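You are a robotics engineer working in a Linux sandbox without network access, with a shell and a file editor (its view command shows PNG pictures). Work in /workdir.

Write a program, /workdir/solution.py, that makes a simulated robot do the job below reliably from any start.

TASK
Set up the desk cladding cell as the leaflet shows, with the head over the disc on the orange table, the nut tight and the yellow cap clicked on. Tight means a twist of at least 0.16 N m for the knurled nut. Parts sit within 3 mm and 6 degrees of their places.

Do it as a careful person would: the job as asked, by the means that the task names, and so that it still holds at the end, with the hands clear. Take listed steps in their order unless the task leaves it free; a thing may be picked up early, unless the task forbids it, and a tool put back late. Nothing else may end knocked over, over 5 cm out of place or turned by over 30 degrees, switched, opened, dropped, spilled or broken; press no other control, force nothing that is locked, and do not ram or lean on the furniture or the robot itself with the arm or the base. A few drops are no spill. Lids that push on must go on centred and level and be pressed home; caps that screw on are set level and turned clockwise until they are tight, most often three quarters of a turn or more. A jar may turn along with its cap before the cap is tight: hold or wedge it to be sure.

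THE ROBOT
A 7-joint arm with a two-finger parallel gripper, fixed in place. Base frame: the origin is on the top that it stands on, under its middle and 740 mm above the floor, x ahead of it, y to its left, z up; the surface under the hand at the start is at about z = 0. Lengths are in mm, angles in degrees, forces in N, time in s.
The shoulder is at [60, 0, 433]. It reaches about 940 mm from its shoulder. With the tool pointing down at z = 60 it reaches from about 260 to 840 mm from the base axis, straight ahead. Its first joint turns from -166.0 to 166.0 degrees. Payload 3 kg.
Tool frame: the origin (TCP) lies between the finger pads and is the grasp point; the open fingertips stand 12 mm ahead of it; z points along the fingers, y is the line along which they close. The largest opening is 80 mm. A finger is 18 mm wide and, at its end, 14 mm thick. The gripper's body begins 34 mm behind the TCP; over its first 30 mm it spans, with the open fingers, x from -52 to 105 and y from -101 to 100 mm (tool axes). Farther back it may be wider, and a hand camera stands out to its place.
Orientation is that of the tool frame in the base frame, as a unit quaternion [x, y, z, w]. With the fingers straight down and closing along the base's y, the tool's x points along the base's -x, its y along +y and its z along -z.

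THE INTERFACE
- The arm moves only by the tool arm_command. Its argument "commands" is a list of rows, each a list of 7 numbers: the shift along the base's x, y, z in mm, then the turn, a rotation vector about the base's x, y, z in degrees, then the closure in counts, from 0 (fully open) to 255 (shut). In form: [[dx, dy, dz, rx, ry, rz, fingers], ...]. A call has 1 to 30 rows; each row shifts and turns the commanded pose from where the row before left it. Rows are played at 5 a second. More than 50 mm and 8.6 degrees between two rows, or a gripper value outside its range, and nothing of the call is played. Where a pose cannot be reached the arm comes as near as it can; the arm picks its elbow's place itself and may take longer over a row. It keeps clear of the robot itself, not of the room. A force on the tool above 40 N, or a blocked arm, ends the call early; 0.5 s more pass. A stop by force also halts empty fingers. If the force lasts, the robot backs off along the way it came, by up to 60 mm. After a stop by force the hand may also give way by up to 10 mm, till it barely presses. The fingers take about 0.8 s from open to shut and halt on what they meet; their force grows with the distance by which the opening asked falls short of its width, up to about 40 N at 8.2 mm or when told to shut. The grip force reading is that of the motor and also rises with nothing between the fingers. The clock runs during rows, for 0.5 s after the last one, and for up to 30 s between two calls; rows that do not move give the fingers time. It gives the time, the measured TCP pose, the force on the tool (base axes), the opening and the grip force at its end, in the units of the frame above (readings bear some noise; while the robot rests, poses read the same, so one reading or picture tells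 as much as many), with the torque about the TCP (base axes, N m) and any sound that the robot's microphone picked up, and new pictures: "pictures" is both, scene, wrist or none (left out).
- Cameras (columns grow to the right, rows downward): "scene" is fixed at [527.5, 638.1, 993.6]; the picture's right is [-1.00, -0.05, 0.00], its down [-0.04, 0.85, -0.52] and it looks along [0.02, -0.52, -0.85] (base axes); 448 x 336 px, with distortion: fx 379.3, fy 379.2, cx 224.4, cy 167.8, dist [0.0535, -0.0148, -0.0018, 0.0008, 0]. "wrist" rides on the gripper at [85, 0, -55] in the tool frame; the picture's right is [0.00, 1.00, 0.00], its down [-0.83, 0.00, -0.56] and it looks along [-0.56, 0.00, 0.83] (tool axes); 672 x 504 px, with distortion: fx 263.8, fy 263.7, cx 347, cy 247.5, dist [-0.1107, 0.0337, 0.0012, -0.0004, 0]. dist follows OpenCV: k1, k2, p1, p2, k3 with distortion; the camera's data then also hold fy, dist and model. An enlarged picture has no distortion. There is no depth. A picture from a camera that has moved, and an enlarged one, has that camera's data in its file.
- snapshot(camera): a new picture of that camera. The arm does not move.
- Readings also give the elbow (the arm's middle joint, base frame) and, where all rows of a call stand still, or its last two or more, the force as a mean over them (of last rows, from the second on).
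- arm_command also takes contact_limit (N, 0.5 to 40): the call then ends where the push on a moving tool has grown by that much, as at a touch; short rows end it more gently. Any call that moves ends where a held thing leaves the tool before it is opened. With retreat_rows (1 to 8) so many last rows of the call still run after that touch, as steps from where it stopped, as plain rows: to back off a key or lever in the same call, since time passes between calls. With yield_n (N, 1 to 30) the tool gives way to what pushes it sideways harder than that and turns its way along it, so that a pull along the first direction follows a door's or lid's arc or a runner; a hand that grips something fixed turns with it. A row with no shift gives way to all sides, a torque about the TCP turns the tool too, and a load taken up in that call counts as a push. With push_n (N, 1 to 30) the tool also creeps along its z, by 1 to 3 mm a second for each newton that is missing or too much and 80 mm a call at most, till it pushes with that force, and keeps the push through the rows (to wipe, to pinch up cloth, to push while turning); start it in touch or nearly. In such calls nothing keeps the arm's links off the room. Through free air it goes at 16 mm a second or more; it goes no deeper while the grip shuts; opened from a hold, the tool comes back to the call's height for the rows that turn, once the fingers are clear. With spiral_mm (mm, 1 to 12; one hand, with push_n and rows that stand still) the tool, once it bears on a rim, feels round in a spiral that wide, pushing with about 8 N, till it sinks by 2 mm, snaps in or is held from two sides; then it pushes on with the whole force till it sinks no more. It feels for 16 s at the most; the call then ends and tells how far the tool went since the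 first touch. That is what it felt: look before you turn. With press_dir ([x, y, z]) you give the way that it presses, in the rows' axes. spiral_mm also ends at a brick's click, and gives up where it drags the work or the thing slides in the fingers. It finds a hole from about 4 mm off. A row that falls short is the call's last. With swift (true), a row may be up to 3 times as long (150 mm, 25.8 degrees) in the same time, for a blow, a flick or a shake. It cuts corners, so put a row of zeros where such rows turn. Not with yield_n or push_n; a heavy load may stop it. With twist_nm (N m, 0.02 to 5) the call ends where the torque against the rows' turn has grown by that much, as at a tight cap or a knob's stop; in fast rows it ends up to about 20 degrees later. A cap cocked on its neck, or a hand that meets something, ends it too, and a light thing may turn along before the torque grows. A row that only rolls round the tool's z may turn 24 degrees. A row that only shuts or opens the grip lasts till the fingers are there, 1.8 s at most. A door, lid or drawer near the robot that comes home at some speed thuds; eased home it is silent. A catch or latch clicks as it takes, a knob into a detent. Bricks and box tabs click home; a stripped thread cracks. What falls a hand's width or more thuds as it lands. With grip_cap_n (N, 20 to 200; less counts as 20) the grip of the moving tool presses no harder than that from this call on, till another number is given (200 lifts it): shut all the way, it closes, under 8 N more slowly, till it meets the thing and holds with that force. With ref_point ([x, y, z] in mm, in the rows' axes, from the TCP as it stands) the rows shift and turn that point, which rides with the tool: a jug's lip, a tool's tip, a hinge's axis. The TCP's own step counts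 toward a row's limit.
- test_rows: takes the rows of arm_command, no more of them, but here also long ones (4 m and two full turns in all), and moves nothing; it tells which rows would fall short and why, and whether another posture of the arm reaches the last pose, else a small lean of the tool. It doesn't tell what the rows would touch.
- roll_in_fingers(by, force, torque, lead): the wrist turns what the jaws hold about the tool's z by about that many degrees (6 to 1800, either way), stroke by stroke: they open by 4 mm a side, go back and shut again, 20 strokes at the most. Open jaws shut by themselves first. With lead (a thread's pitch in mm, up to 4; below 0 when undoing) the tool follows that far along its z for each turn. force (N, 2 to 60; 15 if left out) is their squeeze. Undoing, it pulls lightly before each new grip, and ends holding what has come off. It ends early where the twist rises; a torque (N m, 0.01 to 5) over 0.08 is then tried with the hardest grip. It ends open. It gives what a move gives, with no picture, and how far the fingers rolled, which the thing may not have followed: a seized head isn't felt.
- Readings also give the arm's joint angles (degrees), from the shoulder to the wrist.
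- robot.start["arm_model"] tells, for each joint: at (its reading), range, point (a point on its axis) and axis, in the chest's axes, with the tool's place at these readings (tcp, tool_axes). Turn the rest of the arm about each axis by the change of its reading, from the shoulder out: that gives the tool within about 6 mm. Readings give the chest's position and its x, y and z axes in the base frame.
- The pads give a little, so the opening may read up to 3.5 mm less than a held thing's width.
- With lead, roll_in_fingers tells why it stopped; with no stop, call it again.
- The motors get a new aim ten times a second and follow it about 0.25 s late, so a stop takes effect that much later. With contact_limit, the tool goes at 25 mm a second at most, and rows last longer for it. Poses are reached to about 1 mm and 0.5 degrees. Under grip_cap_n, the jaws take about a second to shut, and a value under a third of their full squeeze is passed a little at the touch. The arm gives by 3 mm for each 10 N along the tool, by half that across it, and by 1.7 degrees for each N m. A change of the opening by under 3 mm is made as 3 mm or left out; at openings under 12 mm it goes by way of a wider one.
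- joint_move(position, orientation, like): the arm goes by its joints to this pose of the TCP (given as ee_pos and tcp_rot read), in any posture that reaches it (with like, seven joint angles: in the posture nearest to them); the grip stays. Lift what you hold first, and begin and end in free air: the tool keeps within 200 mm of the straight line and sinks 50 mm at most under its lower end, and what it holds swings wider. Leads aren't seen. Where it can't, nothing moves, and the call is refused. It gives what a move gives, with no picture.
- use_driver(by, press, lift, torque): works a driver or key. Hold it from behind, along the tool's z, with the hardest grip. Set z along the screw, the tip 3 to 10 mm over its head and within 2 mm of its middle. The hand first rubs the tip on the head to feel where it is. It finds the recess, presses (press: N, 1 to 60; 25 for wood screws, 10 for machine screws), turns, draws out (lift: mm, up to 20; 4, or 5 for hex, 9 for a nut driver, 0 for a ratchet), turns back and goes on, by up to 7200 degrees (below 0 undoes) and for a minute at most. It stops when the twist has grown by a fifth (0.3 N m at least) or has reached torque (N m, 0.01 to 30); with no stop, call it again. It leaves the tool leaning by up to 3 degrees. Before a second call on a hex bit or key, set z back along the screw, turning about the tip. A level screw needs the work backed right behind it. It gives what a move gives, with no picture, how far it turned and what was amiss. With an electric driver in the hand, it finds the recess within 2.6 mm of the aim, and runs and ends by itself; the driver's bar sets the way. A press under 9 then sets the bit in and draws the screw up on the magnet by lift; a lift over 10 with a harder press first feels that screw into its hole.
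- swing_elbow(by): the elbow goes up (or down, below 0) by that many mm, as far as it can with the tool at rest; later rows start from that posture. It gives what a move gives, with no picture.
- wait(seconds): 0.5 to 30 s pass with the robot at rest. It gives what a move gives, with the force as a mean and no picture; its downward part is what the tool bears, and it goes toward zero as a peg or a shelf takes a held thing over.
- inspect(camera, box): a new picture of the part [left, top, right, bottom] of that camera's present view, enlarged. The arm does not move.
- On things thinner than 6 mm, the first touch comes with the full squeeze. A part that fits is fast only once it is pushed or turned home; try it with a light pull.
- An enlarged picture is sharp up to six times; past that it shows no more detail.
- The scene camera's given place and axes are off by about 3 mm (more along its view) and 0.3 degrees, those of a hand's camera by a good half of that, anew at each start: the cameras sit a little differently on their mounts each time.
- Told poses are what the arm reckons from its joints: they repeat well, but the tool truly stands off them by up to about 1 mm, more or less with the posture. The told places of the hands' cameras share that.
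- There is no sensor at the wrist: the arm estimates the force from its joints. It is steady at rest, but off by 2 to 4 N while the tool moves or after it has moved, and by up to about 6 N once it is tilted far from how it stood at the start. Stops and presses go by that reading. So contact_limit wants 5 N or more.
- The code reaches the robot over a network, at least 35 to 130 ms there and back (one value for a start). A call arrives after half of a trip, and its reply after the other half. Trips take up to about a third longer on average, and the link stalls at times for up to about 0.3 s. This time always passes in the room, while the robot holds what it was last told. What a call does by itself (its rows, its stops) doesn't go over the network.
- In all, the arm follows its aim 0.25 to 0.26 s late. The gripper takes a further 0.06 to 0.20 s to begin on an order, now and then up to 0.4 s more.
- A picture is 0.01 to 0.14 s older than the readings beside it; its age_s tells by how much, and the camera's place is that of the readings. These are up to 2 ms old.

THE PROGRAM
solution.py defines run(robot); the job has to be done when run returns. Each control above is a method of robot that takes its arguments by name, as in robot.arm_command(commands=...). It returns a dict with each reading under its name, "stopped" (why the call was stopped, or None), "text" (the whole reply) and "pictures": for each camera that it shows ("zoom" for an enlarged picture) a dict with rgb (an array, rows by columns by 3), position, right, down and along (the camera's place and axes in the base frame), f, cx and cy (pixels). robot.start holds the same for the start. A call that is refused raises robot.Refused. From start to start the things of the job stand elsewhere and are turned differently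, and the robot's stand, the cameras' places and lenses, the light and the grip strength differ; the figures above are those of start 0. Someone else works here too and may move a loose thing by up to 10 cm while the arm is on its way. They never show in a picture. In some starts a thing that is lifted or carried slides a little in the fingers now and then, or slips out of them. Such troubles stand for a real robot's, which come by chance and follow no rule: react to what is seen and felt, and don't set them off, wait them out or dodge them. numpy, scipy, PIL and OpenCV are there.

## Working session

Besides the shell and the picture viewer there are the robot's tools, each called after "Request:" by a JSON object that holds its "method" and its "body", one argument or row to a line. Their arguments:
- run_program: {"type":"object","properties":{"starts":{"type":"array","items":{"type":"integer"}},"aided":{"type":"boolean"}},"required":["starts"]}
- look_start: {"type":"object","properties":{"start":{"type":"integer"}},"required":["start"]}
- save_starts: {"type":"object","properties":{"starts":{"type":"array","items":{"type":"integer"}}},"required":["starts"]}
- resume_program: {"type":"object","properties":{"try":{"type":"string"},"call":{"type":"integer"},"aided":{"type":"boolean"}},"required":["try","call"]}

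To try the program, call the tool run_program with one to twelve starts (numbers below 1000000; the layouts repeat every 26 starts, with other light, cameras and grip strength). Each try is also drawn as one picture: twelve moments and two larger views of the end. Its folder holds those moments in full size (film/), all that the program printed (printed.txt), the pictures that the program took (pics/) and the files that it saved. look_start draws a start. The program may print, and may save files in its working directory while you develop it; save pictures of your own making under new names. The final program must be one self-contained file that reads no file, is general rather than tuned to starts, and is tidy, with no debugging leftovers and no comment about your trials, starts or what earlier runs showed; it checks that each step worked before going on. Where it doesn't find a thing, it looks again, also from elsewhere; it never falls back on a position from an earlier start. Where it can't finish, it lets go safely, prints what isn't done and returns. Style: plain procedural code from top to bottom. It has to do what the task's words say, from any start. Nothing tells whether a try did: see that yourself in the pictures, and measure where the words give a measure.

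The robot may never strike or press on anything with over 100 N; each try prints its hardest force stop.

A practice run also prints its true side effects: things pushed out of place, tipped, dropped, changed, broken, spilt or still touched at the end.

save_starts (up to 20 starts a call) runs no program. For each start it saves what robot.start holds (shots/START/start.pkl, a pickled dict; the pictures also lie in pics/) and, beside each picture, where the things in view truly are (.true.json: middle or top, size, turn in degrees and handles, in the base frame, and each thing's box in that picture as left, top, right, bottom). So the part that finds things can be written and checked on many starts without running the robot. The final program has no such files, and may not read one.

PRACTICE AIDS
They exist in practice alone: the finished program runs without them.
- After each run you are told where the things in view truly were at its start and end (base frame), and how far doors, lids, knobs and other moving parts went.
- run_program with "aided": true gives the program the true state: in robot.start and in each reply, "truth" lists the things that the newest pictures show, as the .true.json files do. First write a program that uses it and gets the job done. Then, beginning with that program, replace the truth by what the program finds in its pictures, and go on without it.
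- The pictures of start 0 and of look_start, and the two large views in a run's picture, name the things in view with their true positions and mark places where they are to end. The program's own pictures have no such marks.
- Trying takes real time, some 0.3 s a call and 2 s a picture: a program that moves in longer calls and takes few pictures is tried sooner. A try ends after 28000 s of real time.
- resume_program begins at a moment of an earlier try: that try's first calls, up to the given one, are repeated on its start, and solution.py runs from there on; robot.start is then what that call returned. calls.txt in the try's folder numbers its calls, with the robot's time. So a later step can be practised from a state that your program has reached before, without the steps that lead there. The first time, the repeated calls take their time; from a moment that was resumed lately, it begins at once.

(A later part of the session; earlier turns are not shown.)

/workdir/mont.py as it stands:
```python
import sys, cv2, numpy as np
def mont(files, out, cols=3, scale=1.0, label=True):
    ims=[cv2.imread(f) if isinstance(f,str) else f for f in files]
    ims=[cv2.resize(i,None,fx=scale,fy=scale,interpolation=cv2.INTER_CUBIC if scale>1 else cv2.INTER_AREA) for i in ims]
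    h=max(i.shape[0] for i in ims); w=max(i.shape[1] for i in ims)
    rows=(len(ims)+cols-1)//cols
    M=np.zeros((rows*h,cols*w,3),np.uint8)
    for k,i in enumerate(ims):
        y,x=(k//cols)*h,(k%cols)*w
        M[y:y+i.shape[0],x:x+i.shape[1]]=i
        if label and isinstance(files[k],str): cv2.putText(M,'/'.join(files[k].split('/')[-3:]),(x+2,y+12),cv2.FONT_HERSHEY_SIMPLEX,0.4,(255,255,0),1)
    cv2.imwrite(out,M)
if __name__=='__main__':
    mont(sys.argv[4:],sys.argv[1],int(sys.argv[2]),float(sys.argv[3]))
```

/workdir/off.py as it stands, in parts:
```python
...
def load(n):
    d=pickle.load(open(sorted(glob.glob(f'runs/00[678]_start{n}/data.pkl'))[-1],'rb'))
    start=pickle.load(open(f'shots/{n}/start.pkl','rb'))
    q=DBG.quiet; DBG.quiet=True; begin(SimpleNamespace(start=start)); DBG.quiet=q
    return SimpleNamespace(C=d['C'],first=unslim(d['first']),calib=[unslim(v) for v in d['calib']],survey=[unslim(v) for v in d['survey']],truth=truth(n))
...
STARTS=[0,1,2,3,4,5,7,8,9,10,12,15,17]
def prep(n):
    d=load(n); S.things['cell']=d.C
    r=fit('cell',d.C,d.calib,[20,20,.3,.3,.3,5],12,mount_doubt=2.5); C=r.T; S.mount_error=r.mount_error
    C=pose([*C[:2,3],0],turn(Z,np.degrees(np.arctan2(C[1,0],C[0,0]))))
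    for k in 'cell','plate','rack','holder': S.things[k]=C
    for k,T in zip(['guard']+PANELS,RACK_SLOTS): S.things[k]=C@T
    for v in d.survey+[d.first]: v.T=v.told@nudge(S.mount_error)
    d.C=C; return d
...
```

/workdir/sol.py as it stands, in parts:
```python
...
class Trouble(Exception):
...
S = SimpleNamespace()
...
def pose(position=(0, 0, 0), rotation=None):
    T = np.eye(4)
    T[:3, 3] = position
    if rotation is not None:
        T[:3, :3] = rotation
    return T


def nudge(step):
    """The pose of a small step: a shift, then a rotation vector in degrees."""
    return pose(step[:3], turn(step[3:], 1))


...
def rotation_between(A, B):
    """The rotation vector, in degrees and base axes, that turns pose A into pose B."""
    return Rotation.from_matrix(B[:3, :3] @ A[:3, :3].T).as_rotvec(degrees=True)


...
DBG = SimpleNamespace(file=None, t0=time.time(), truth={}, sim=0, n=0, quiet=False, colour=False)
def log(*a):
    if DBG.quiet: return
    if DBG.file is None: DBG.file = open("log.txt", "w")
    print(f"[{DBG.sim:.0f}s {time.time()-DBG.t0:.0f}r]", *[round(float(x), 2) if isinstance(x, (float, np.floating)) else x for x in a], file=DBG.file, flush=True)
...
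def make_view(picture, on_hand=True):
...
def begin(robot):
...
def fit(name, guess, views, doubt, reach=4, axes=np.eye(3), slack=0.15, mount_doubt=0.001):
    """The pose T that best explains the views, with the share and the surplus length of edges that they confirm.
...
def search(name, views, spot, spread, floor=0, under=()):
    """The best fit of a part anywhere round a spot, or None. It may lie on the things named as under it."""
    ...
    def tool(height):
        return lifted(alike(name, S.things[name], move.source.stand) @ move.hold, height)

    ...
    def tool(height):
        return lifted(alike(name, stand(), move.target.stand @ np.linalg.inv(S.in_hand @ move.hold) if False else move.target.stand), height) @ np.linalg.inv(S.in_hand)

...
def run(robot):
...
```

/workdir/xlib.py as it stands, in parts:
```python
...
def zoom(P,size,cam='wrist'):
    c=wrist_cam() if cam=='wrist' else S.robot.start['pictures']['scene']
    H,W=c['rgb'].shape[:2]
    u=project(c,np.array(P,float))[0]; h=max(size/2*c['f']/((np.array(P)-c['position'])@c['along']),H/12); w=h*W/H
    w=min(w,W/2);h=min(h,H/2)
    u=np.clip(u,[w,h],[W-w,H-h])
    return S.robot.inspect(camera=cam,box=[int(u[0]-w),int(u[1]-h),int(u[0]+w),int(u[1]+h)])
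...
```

View /workdir/tmp/m.png

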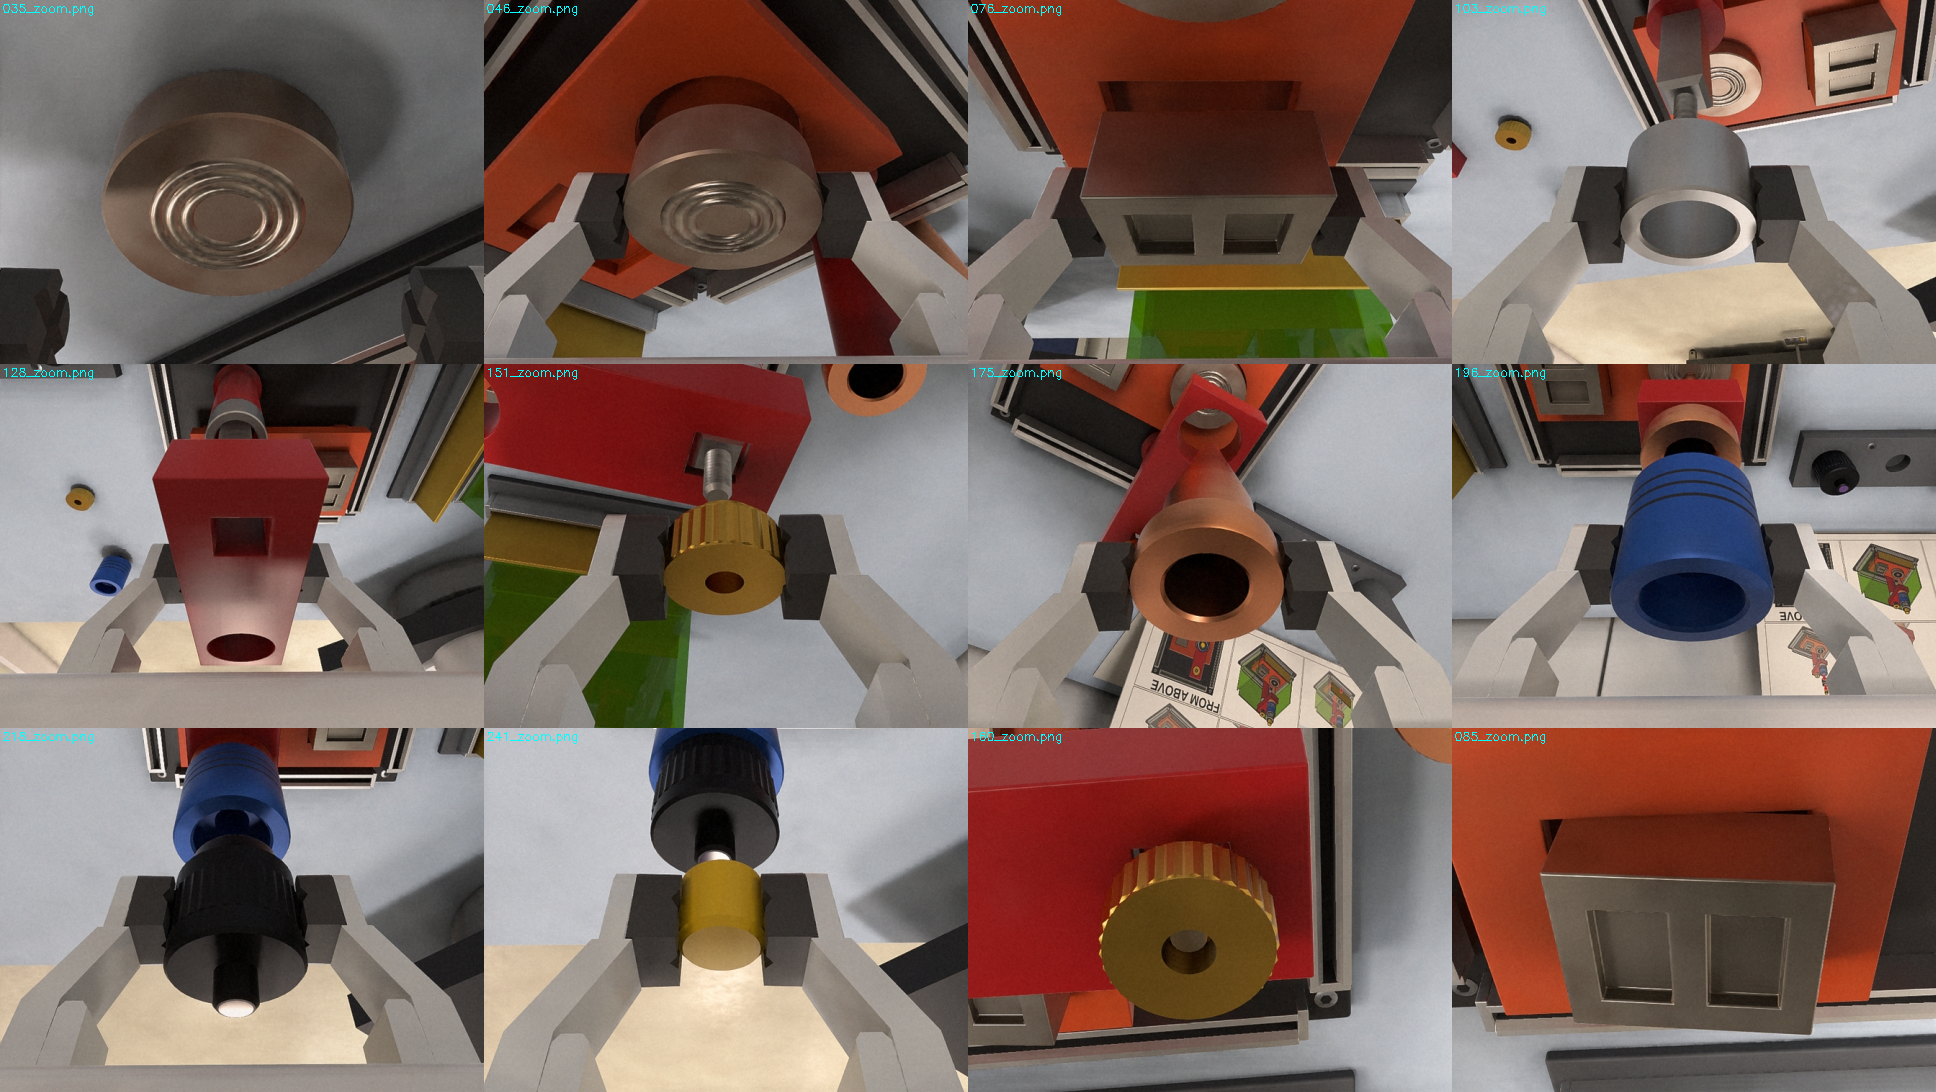

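```bash
cd /workdir && cat >> off.py <<'EOF'
def run_view(run,k,opening=80):
    f=glob.glob(f'runs/{run}/pics/{k:03d}_*.json')[0]; j=json.load(open(f)); j['rgb']=cv2.imread(f[:-4]+'png')[...,::-1]
    S.opening=opening; return make_view(j,'scene' not in f)
def run_begin(run):
    n=int(run.split('start')[1]); start=pickle.load(open(f'shots/{n}/start.pkl','rb'))
    q=DBG.quiet; DBG.quiet=True; begin(SimpleNamespace(start=start)); DBG.quiet=q
    S.things=pickle.load(open(f'runs/{run}/things.pkl','rb'))
EOF
ls runs/009_start0; cat > t8.py <<'EOF'
from off import *
R='009_start0'; run_begin(R); C=S.things['cell']
print(np.round(S.mount,3))
cal=[run_view(R,k) for k in (5,7,10,12)]
for v in cal: print(v.tool[:3,3], v.f)
r=fit('cell',C,cal,[20,20,.3,.3,.3,5],12,mount_doubt=2.5); print(r.mount_error,r.T[:3,3],r.share)
for slack in .05,.15,.5:
  for zd in .3,3:
    r=fit('cell',C,cal,[20,20,zd,zd,zd,5],6,slack=slack,mount_doubt=5); print(slack,zd,r.mount_error,r.T[:3,3],rotation_between(C,r.T),r.share)
r=fit('plate',C,cal,[20,20,1,1,1,5],6,mount_doubt=5); print('plate',r.mount_error,r.T[:3,3],r.share)
for ks,op in ((44,46),55),((74,76),56),((101,103),33),((126,128),44),((149,151),27):
    vs=[run_view(R,k,op) for k in ks]
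    for v in vs: v.T=v.told@nudge([-0.2,-0.63,-1.75,-0.08,0.25,0.17])
    r=fit('cell',C,vs,[4,4,1.5,.3,.3,2],4); print(ks,r.T[:3,3],rotation_between(C,r.T),'tool y',vs[0].tool[:3,1],r.share)
EOF
python3 t8.py
```

```text
calls.txt
film
film.png
log.txt
pics
printed.txt
solution.py
things.pkl
[[ -0.    -0.83  -0.56  85.  ]
 [  1.    -0.    -0.    -1.24]
 [  0.    -0.56   0.83 -53.97]
 [  0.     0.     0.     1.  ]]
[468.07  21.58 299.66] 714.3
[466.63  22.88 299.31] 784.1
[467.89  23.5  299.06] 544.5
[469.38  22.02 298.97] 695.1
[-0.2  -0.62 -1.78 -0.08  0.25  0.17] [467.68  26.27  -0.02] 0.7722251425584084
0.05 0.3 [-0.33 -0.68 -1.86 -0.1   0.29  0.11] [467.66  26.28  -0.01] [-0.09 -0.05  0.08] 0.7518297799743587
0.05 3 [-0.33 -0.97 -1.39 -0.09  0.29  0.11] [467.66  26.27  -0.56] [-0.09 -0.05  0.08] 0.7515096259118501
0.15 0.3 [-0.26 -0.64 -1.81 -0.09  0.26  0.16] [467.68  26.27  -0.01] [-0.09 -0.06  0.01] 0.772184396148697
0.15 3 [-0.26 -0.83 -1.5  -0.09  0.26  0.16] [467.68  26.27  -0.38] [-0.1  -0.06  0.01] 0.7724655124497466
0.5 0.3 [-0.21 -0.62 -1.79 -0.09  0.25  0.17] [467.68  26.28  -0.01] [-0.09 -0.06 -0.  ] 0.7737995256507566
0.5 3 [-0.21 -0.77 -1.53 -0.08  0.25  0.17] [467.69  26.27  -0.31] [-0.1  -0.07 -0.01] 0.7737812793385458
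plate [-2.13 -0.32 -1.08  0.01  0.48  0.32] [467.68  26.27  -0.05] 0.5817691687734889
(44, 46) [467.24  27.31  -0.1 ] [-0.09 -0.04 -0.01] tool y [1.   0.01 0.  ] 0.5735987797626961
(74, 76) [467.04  27.26  -0.51] [ 0.01 -0.05 -0.01] tool y [ 0.71 -0.7   0.  ] 0.6768635525049767
(101, 103) [467.55  26.12  -0.35] [-0.12 -0.06  0.02] tool y [-0.86 -0.5  -0.  ] 0.6184879493948752
(126, 128) [467.94  26.29   0.25] [-0.03 -0.14 -0.04] tool y [-0.71 -0.71  0.  ] 0.4515135488065681
(149, 151) [467.69  26.71   0.18] [-0.19 -0.07 -0.  ] tool y [ 0.86 -0.5  -0.  ] 0.26985788535911776
```

```bash
cd /workdir && cat > t8.py <<'EOF'
from off import *
DBG.quiet=True
for n in range(20):
    start=pickle.load(open(f'shots/{n}/start.pkl','rb')); begin(SimpleNamespace(start=start)); print(n,S.mount[:3,3],start['pictures']['wrist']['position'],start['ee_pos'],start['tcp_rot'])
R='009_start0'; run_begin(R)
for k in 5,7,10,12,44,46,74,76,101,103,126,128,149,151: print(k,run_view(R,k).tool[:3,3])
EOF
python3 t8.py; grep -B1 -E "\] held" runs/009_start0/log.txt | grep -c truth; grep -v truth runs/009_start0/log.txt | grep -B1 -E "\] held" | cut -c1-50 | grep "   \." | head -10;  grep -v truth runs/009_start0/log.txt | grep -B5 calibration | cut -c1-100
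```

```text
0 [ 84.99  -1.24 -53.97] [ 398.6 -154.   464.1] [483.7, -152.7, 410.3] [-0.001, 1.0, -0.001, 0.001]
1 [ 84.    1.1 -54.1] [240.8 442.6 419.9] [324.8, 441.5, 365.8] [0.0, 1.0, 0.0, 0.0]
2 [ 84.59   1.1  -54.67] [ 312.8 -276.4  472.3] [397.5, -277.5, 417.8] [0.0, 1.0, 0.0, 0.001]
3 [ 85.7  -1.  -54. ] [ 378.5 -283.1  387.6] [464.2, -282.1, 333.6] [0.0, 1.0, 0.0, 0.0]
4 [ 84.9    1.24 -53.9 ] [263.9 382.9 414.8] [348.8, 381.6, 360.9] [0.001, 1.0, 0.001, 0.0]
5 [ 86.1   -0.93 -54.  ] [ 29.2 387.3 373.6] [115.3, 388.4, 319.6] [-0.001, 1.0, 0.0, 0.0]
6 [ 85.5   1.2 -54. ] [ 315.2 -237.4  468.2] [400.7, -238.6, 414.2] [0.0, 1.0, 0.0, 0.0]
7 [ 85.9   1.2 -54.3] [420.7 200.3 462.9] [506.6, 199.1, 408.6] [0.0, 1.0, 0.0, 0.0]
8 [ 83.4   0.4 -54.1] [101.5 352.2 382.9] [184.9, 351.8, 328.8] [0.0, 1.0, 0.0, 0.0]
9 [ 85.   -1.7 -53.8] [-76.1 441.4 399.9] [8.9, 443.1, 346.1] [0.0, 1.0, 0.0, 0.0]
10 [ 84.9   1.  -54.1] [397.1 -58.3 381. ] [482.0, -59.3, 326.9] [0.0, 1.0, 0.0, 0.0]
11 [ 84.9  -1.4 -54.4] [340.  232.7 451.7] [424.9, 234.1, 397.3] [0.0, 1.0, 0.0, 0.0]
12 [ 83.9   0.2 -54.2] [363.9 110.9 365.7] [447.8, 110.7, 311.5] [0.0, 1.0, 0.0, 0.0]
13 [ 85.39  -1.19 -54.17] [-179.4  474.7  438.2] [-93.9, 476.0, 384.2] [0.0, 1.0, 0.001, 0.001]
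14 [ 84.4   -0.83 -54.2 ] [227.6 239.8 428.4] [312.0, 240.8, 374.2] [-0.001, 1.0, 0.0, 0.0]
15 [ 85.9   0.1 -54.1] [356.  343.4 378.8] [441.9, 343.3, 324.7] [0.0, 1.0, 0.0, 0.0]
16 [ 85.69   0.7  -54.37] [391.   92.  422.4] [476.8, 91.3, 368.2] [0.0, 1.0, 0.0, 0.001]
17 [ 85.8   1.3 -54. ] [401.  195.3 375.3] [486.8, 194.0, 321.3] [0.0, 1.0, 0.0, 0.0]
18 [ 83.8   -0.57 -54.  ] [448.2  35.3 455.5] [532.0, 35.7, 401.5] [0.001, 1.0, 0.0, 0.0]
19 [ 85.9   0.8 -54.5] [235.9 458.2 404.4] [321.8, 457.4, 349.9] [0.0, 1.0, 0.0, 0.0]
5 [468.07  21.58 299.66]
7 [466.63  22.88 299.31]
10 [467.89  23.5  299.06]
12 [469.38  22.02 298.97]
44 [480.81  67.68 118.57]
46 [480.88  69.75  73.61]
74 [423.75  11.24 120.04]
76 [424.85  11.32  73.97]
101 [534.53  10.69 234.96]
103 [535.26   8.16 189.78]
126 [514.2   31.02 228.97]
128 [512.23  30.47 184.58]
149 [537.05  11.39 226.98]
151 [538.14  11.51 183.77]
18
[73s 85r]    . [478.9, 69.0, 117.9] F [0.1, -0.6, 
[74s 89r]    . [479.3, 70.7, 73.2] F [-0.2, -0.3, 
[107s 132r]    . [422.0, 13.5, 119.5] F [0.0, -0.8
[109s 137r]    . [423.6, 13.7, 73.6] F [0.0, -1.4,
[154s 199r]    . [535.6, 12.5, 235.0] F [0.0, 0.2,
[156s 203r]    . [535.7, 10.4, 189.8] F [0.9, -0.2
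[194s 255r]    . [514.9, 33.5, 228.8] F [1.3, -0.2
[196s 258r]    . [512.7, 32.9, 184.1] F [0.2, 0.0,
[229s 305r]    . [535.3, 13.3, 226.8] F [0.8, -0.3
[231s 309r]    . [536.8, 13.3, 183.4] F [0.8, 0.2,
[2s 3r] travel 0 0 to [467.31  24.04 300.  ] q [   3.  -11.   -0.  153.    0.   38. -177.]
[8s 7r]    . [467.6, 24.0, 299.4] F [0.6, -0.6, 0.0] op 79.9 0.1 q [   7  -11   -4  153   -2   38 -1
[11s 10r]    . [467.5, 23.8, 299.2] F [-0.2, 0.1, 0.3] op 79.9 0.0 q [  4 -11  -1 153   0  38 -86]
[14s 13r]    . [467.6, 23.6, 299.2] F [0.7, 1.1, -0.2] op 79.9 0.1 q [  2 -11   1 153   0  38   3]
[17s 15r]    . [467.6, 23.4, 298.8] F [-0.1, 0.3, -0.9] op 79.9 0.0 q [  1 -11   3 153   1  38  93]
[17s 17r] calibration 0.77 [-0.2  -0.63 -1.75 -0.08  0.25  0.17]
```

```bash
cd /workdir && for f in runs/009_start0/pics/000_wrist.json runs/008_start0/pics/000_wrist.json runs/006_start0/pics/000_wrist.json shots/0/pics/000_wrist.json start0/pics/000_wrist.json; do cat $f | tr -d ' \n' | cut -c1-260; echo; done; head -3 runs/009_start0/log.txt | cut -c1-150; cat > t8.py <<'EOF'
from off import *
for n in STARTS:
    d=pickle.load(open(sorted(glob.glob(f'runs/00[678]_start{n}/data.pkl'))[-1],'rb'))
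    DBG.quiet=True; e=prep(n); m=d['mount']@nudge(S.mount_error)
    print(n,'run',d['mount'][:3,3],'shot',S.mount[:3,3],'calibrated',m[:3,3],rotation_between(pose(rotation=np.array([[0,1,0],[-.83,0,-.56],[-.56,0,.83]]).T),m))
EOF
python3 t8.py
```

```text
{"position":[398.6,-154.0,464.1],"right":[-0.0015,1.0,-0.0025],"down":[0.8259,0.0026,0.5638],"along":[0.5638,-0.0012,-0.8259],"f":263.8,"cx":347.0,"cy":247.5,"fy":263.7,"dist":[-0.1107,0.0337,0.0012,-0.0004,0],"model":"radial","age_s":0.039}

{"position":[398.6,-154.0,464.1],"right":[-0.0015,1.0,-0.0025],"down":[0.8259,0.0026,0.5638],"along":[0.5638,-0.0012,-0.8259],"f":263.8,"cx":347.0,"cy":247.5,"fy":263.7,"dist":[-0.1107,0.0337,0.0012,-0.0004,0],"model":"radial","age_s":0.039}

{"position":[398.6,-154.0,464.1],"right":[-0.0015,1.0,-0.0025],"down":[0.8259,0.0026,0.5638],"along":[0.5638,-0.0012,-0.8259],"f":263.8,"cx":347.0,"cy":247.5,"fy":263.7,"dist":[-0.1107,0.0337,0.0012,-0.0004,0],"model":"radial","age_s":0.039}

{"position":[398.6,-154.0,464.1],"right":[-0.0015,1.0,-0.0025],"down":[0.8259,0.0026,0.5638],"along":[0.5638,-0.0012,-0.8259],"f":263.8,"cx":347.0,"cy":247.5,"fy":263.7,"dist":[-0.1107,0.0337,0.0012,-0.0004,0],"model":"radial","age_s":0.039}

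{"position":[398.6,-154.0,464.1],"right":[-0.0015,1.0,-0.0025],"down":[0.8259,0.0026,0.5638],"along":[0.5638,-0.0012,-0.8259],"f":263.8,"cx":347.0,"cy":247.5,"fy":263.7,"dist":[-0.1107,0.0337,0.0012,-0.0004,0],"model":"radial","age_s":0.039}

[0s 0r]    . [483.7, -152.7, 410.3] F [0.0, 0.0, 0.0] op 79.9 0.0 q [ -2 -16 -17 139  -6  57 -16]
[0s 0r] travel 0 0 to [518.26  61.48 404.7 ] q [  7.  -4.   0. 124.   2.  75.   6.]
[2s 1r]    . [518.4, 62.0, 404.8] F [-0.3, -0.7, -1.2] op 79.9 0.0 q [  9  -4  -2 124   2  75   6]
0 run [ 84.99  -1.24 -53.97] shot [ 84.99  -1.24 -53.97] calibrated [ 86.46  -1.48 -55.01] [-0.3  -0.28  0.04]
1 run [ 84.    1.1 -54.1] shot [ 84.    1.1 -54.1] calibrated [ 85.02   0.9  -56.  ] [-0.1  -0.37 -0.07]
2 run [ 84.59   1.1  -54.67] shot [ 84.59   1.1  -54.67] calibrated [ 85.21  -1.43 -54.08] [ 0.04 -0.28  0.04]
3 run [ 85.7  -1.  -54. ] shot [ 85.7  -1.  -54. ] calibrated [ 84.01  -1.73 -52.88] [ 0.06 -0.44  0.08]
4 run [ 84.9    1.24 -53.9 ] shot [ 84.9    1.24 -53.9 ] calibrated [ 84.66  -0.92 -54.47] [ 0.19 -0.34  0.03]
5 run [ 86.1   -0.93 -54.  ] shot [ 86.1   -0.93 -54.  ] calibrated [ 86.33  -0.31 -53.91] [-0.15 -0.06  0.05]
7 run [ 85.9   1.2 -54.3] shot [ 85.9   1.2 -54.3] calibrated [ 88.82   0.58 -58.05] [ 0.13 -0.16  0.13]
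8 run [ 83.4   0.4 -54.1] shot [ 83.4   0.4 -54.1] calibrated [ 85.58   1.24 -55.69] [-0.26 -0.15  0.08]
9 run [ 85.   -1.7 -53.8] shot [ 85.   -1.7 -53.8] calibrated [ 84.1   -3.56 -52.45] [-0.13 -0.15  0.  ]
10 run [ 84.9   1.  -54.1] shot [ 84.9   1.  -54.1] calibrated [ 84.08  -0.25 -55.52] [-0.12 -0.14  0.03]
12 run [ 83.9   0.2 -54.2] shot [ 83.9   0.2 -54.2] calibrated [ 82.12  -0.54 -53.74] [-0.08 -0.21 -0.  ]
15 run [ 85.9   0.1 -54.1] shot [ 85.9   0.1 -54.1] calibrated [ 86.87  -1.21 -56.83] [-0.08 -0.18 -0.02]
17 run [ 85.8   1.3 -54. ] shot [ 85.8   1.3 -54. ] calibrated [ 86.24   0.62 -57.25] [ 0.06 -0.33  0.02]
```

```bash
cd /workdir && cat > t8.py <<'EOF'
from off import *
import re
R='009_start0'; run_begin(R)
L=[l for l in open(f'runs/{R}/log.txt') if '   . [' in l]
P=np.array([eval(re.search(r'\. (\[.*?\])',l)[1]) for l in L]); Q=[re.search(r'q (\[.*?\])',l)[1] for l in L]
for f in sorted(glob.glob(f'runs/{R}/pics/*zoom.json'))[::2]:
    k=int(f.split('/')[-1][:3]); v=run_view(R,k); Rt=v.tool[:3,:3]; p=v.told[:3,3]-Rt@[85,0,-55]
    i=np.linalg.norm(P-p,axis=1).argmin(); print(k,P[i],'base',p-P[i],'tool',(p-P[i])@Rt,Q[i])
EOF
python3 t8.py
```

```text
5 [467.6  23.4 298.8] base [ 0.46 -0.59 -0.17] tool [0.45 0.59 0.18] [  1 -11   3 153   1  38  93]
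10 [467.6  23.4 298.8] base [ 0.29 -1.13 -0.78] tool [-0.29 -1.13  0.78] [  1 -11   3 153   1  38  93]
15 [ 511.4 -112.   404.5] base [ 0.32 -1.31 -0.63] tool [-1.43  0.33  0.25] [-22  -9   2 133  18  63  62]
19 [822.1 200.2 404.5] base [ 0.85 -1.64 -0.6 ] tool [-1.74  0.85  0.12] [  8  51   6  47  12  79 100]
24 [554.9 288.9 404.6] base [ 0.39 -1.09 -0.96] tool [-0.64 -1.09  0.83] [ 26  14   2 102   7  78  26]
33 [573.  157.1  89.7] base [ 0.46 -1.53 -0.65] tool [0.25 1.58 0.66] [  17   36    0  126    0   17 -171]
44 [478.9  69.  117.9] base [ 0.68 -1.34 -0.37] tool [-1.34  0.67  0.38] [ 49  28 -30 145  53  17  60]
55 [478.9  69.  117.9] base [ 0.53  0.56 -1.29] tool [0.59 0.53 1.28] [ 49  28 -30 145  53  17  60]
64 [789.6 307.8  51.1] base [ 0.24 -1.4  -1.38] tool [ 1.26 -0.96  1.19] [ 20  78   3  51   3  44 -39]
76 [423.6  13.7  73.6] base [ 0.24 -1.64 -0.65] tool [-0.86  1.33  0.81] [ 64  44 -42 146  69  26  94]
92 [ 671.  -112.6   92.2] base [ 0.39 -1.71 -0.97] tool [0.99 1.44 0.98] [ -12   45    1  108   -2   28 -167]
101 [535.6  12.5 235. ] base [ 0.   -1.19 -1.07] tool [1.03 0.6  1.07] [ -34   10   34  142  -11   30 -111]
112 [535.2  12.8 186.5] base [ 0.34 -1.05 -0.8 ] tool [1.1  0.22 0.77] [ -29   18   28  140  -17   26 -107]
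119 [662.2 290.5  45.6] base [ 0.3  -1.43 -0.61] tool [-1.28 -0.7   0.61] [26 57 -1 92  1 31 75]
128 [512.7  32.9 184.1] base [ 0.4  -1.55 -0.55] tool [1.38 0.81 0.55] [   1   13    2  146   -1   21 -130]
141 [581.7 244.6  84.6] base [ 0.27 -1.4  -1.02] tool [-0.07  1.43  1.02] [  24   41    1  117   -1   22 -168]
149 [535.3  13.3 226.8] base [ 0.67 -1.29 -0.84] tool [-0.78  1.23  0.84] [ 38  11 -35 142  14  30 112]
160 [534.4  13.7 221.9] base [ 0.41 -1.23 -0.59] tool [-0.48  1.21  0.6 ] [ 63  19 -58 141  33  31 119]
166 [589.9 -27.  117.5] base [ 0.16 -1.26 -0.85] tool [-0.26 -1.27  0.82] [ -2  34  -1 122  -1  34  -4]
175 [479.3  70.  239.6] base [ 0.12 -1.14 -1.  ] tool [-0.57 -1.06  0.93] [  5   4   4 145   5  40  20]
186 [483.8 332.8 108.7] base [ 0.47 -1.04 -0.98] tool [-1.07 -0.37  0.99] [ 39  34  -1 126   0  20  85]
194 [478.1  69.2 247.1] base [ 0.24 -0.98 -0.97] tool [-0.86 -0.53  0.97] [ 17  -1  -8 152   0  28  54]
203 [479.3  70.  239.6] base [-0.55 -0.13  0.78] tool [ 0.26 -0.48 -0.79] [  5   4   4 145   5  40  20]
210 [664.6  80.3  60.4] base [ 0.31 -1.67 -1.09] tool [1.12 1.27 1.09] [   6   48    1  108   -3   23 -139]
218 [480.3  67.9 231.5] base [ 0.13 -1.43 -0.93] tool [1.03 0.92 1.01] [   6    2    3  153   -9   23 -118]
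230 [369.  292.7  84.4] base [ 0.59 -1.41 -0.85] tool [0.06 1.52 0.86] [  44   29    0  146    1    5 -158]
239 [480.1  68.4 297. ] base [ 0.34 -1.2  -1.48] tool [1.11 0.61 1.45] [ 93 -65 -82 144 -67  74 -80]
```

```bash
cd /workdir
python3 t5.py
```

```text
3 arm [-139.7   27.4   10.6] [[1.0, 0.06, -0.01], [-0.06, 1.0, -0.0], [0.01, 0.0, 1.0]]
8 arm [ 38.9 243.7  10.8] [[1.0, -0.06, 0.0], [0.06, 1.0, 0.0], [-0.0, -0.0, 1.0]]
12 arm [ 28.  305.9  10.6] [[1.0, -0.01, 0.0], [0.01, 1.0, 0.0], [-0.0, -0.0, 1.0]]
4 nozzle [ 48.  279.1  10.6] [[-0.13, -0.94, -0.33], [0.18, -0.35, 0.92], [-0.97, 0.06, 0.22]]
8 nozzle [133.   57.2  41.4] [[-0.66, -0.75, -0.0], [-0.75, 0.66, 0.0], [0.0, 0.0, -1.0]]
13 cap [ 93. 371.   8.] [[0.03, -1.0, 0.0], [1.0, 0.03, 0.0], [0.0, 0.0, 1.0]]
15 nut [164.6 355.4   7.5] [[1.0, -0.02, -0.0], [0.02, 1.0, 0.0], [0.0, -0.0, 1.0]]
18 cap [ 74. 377.   8.] [[0.45, -0.89, 0.0], [0.89, 0.45, 0.0], [0.0, 0.0, 1.0]]
```

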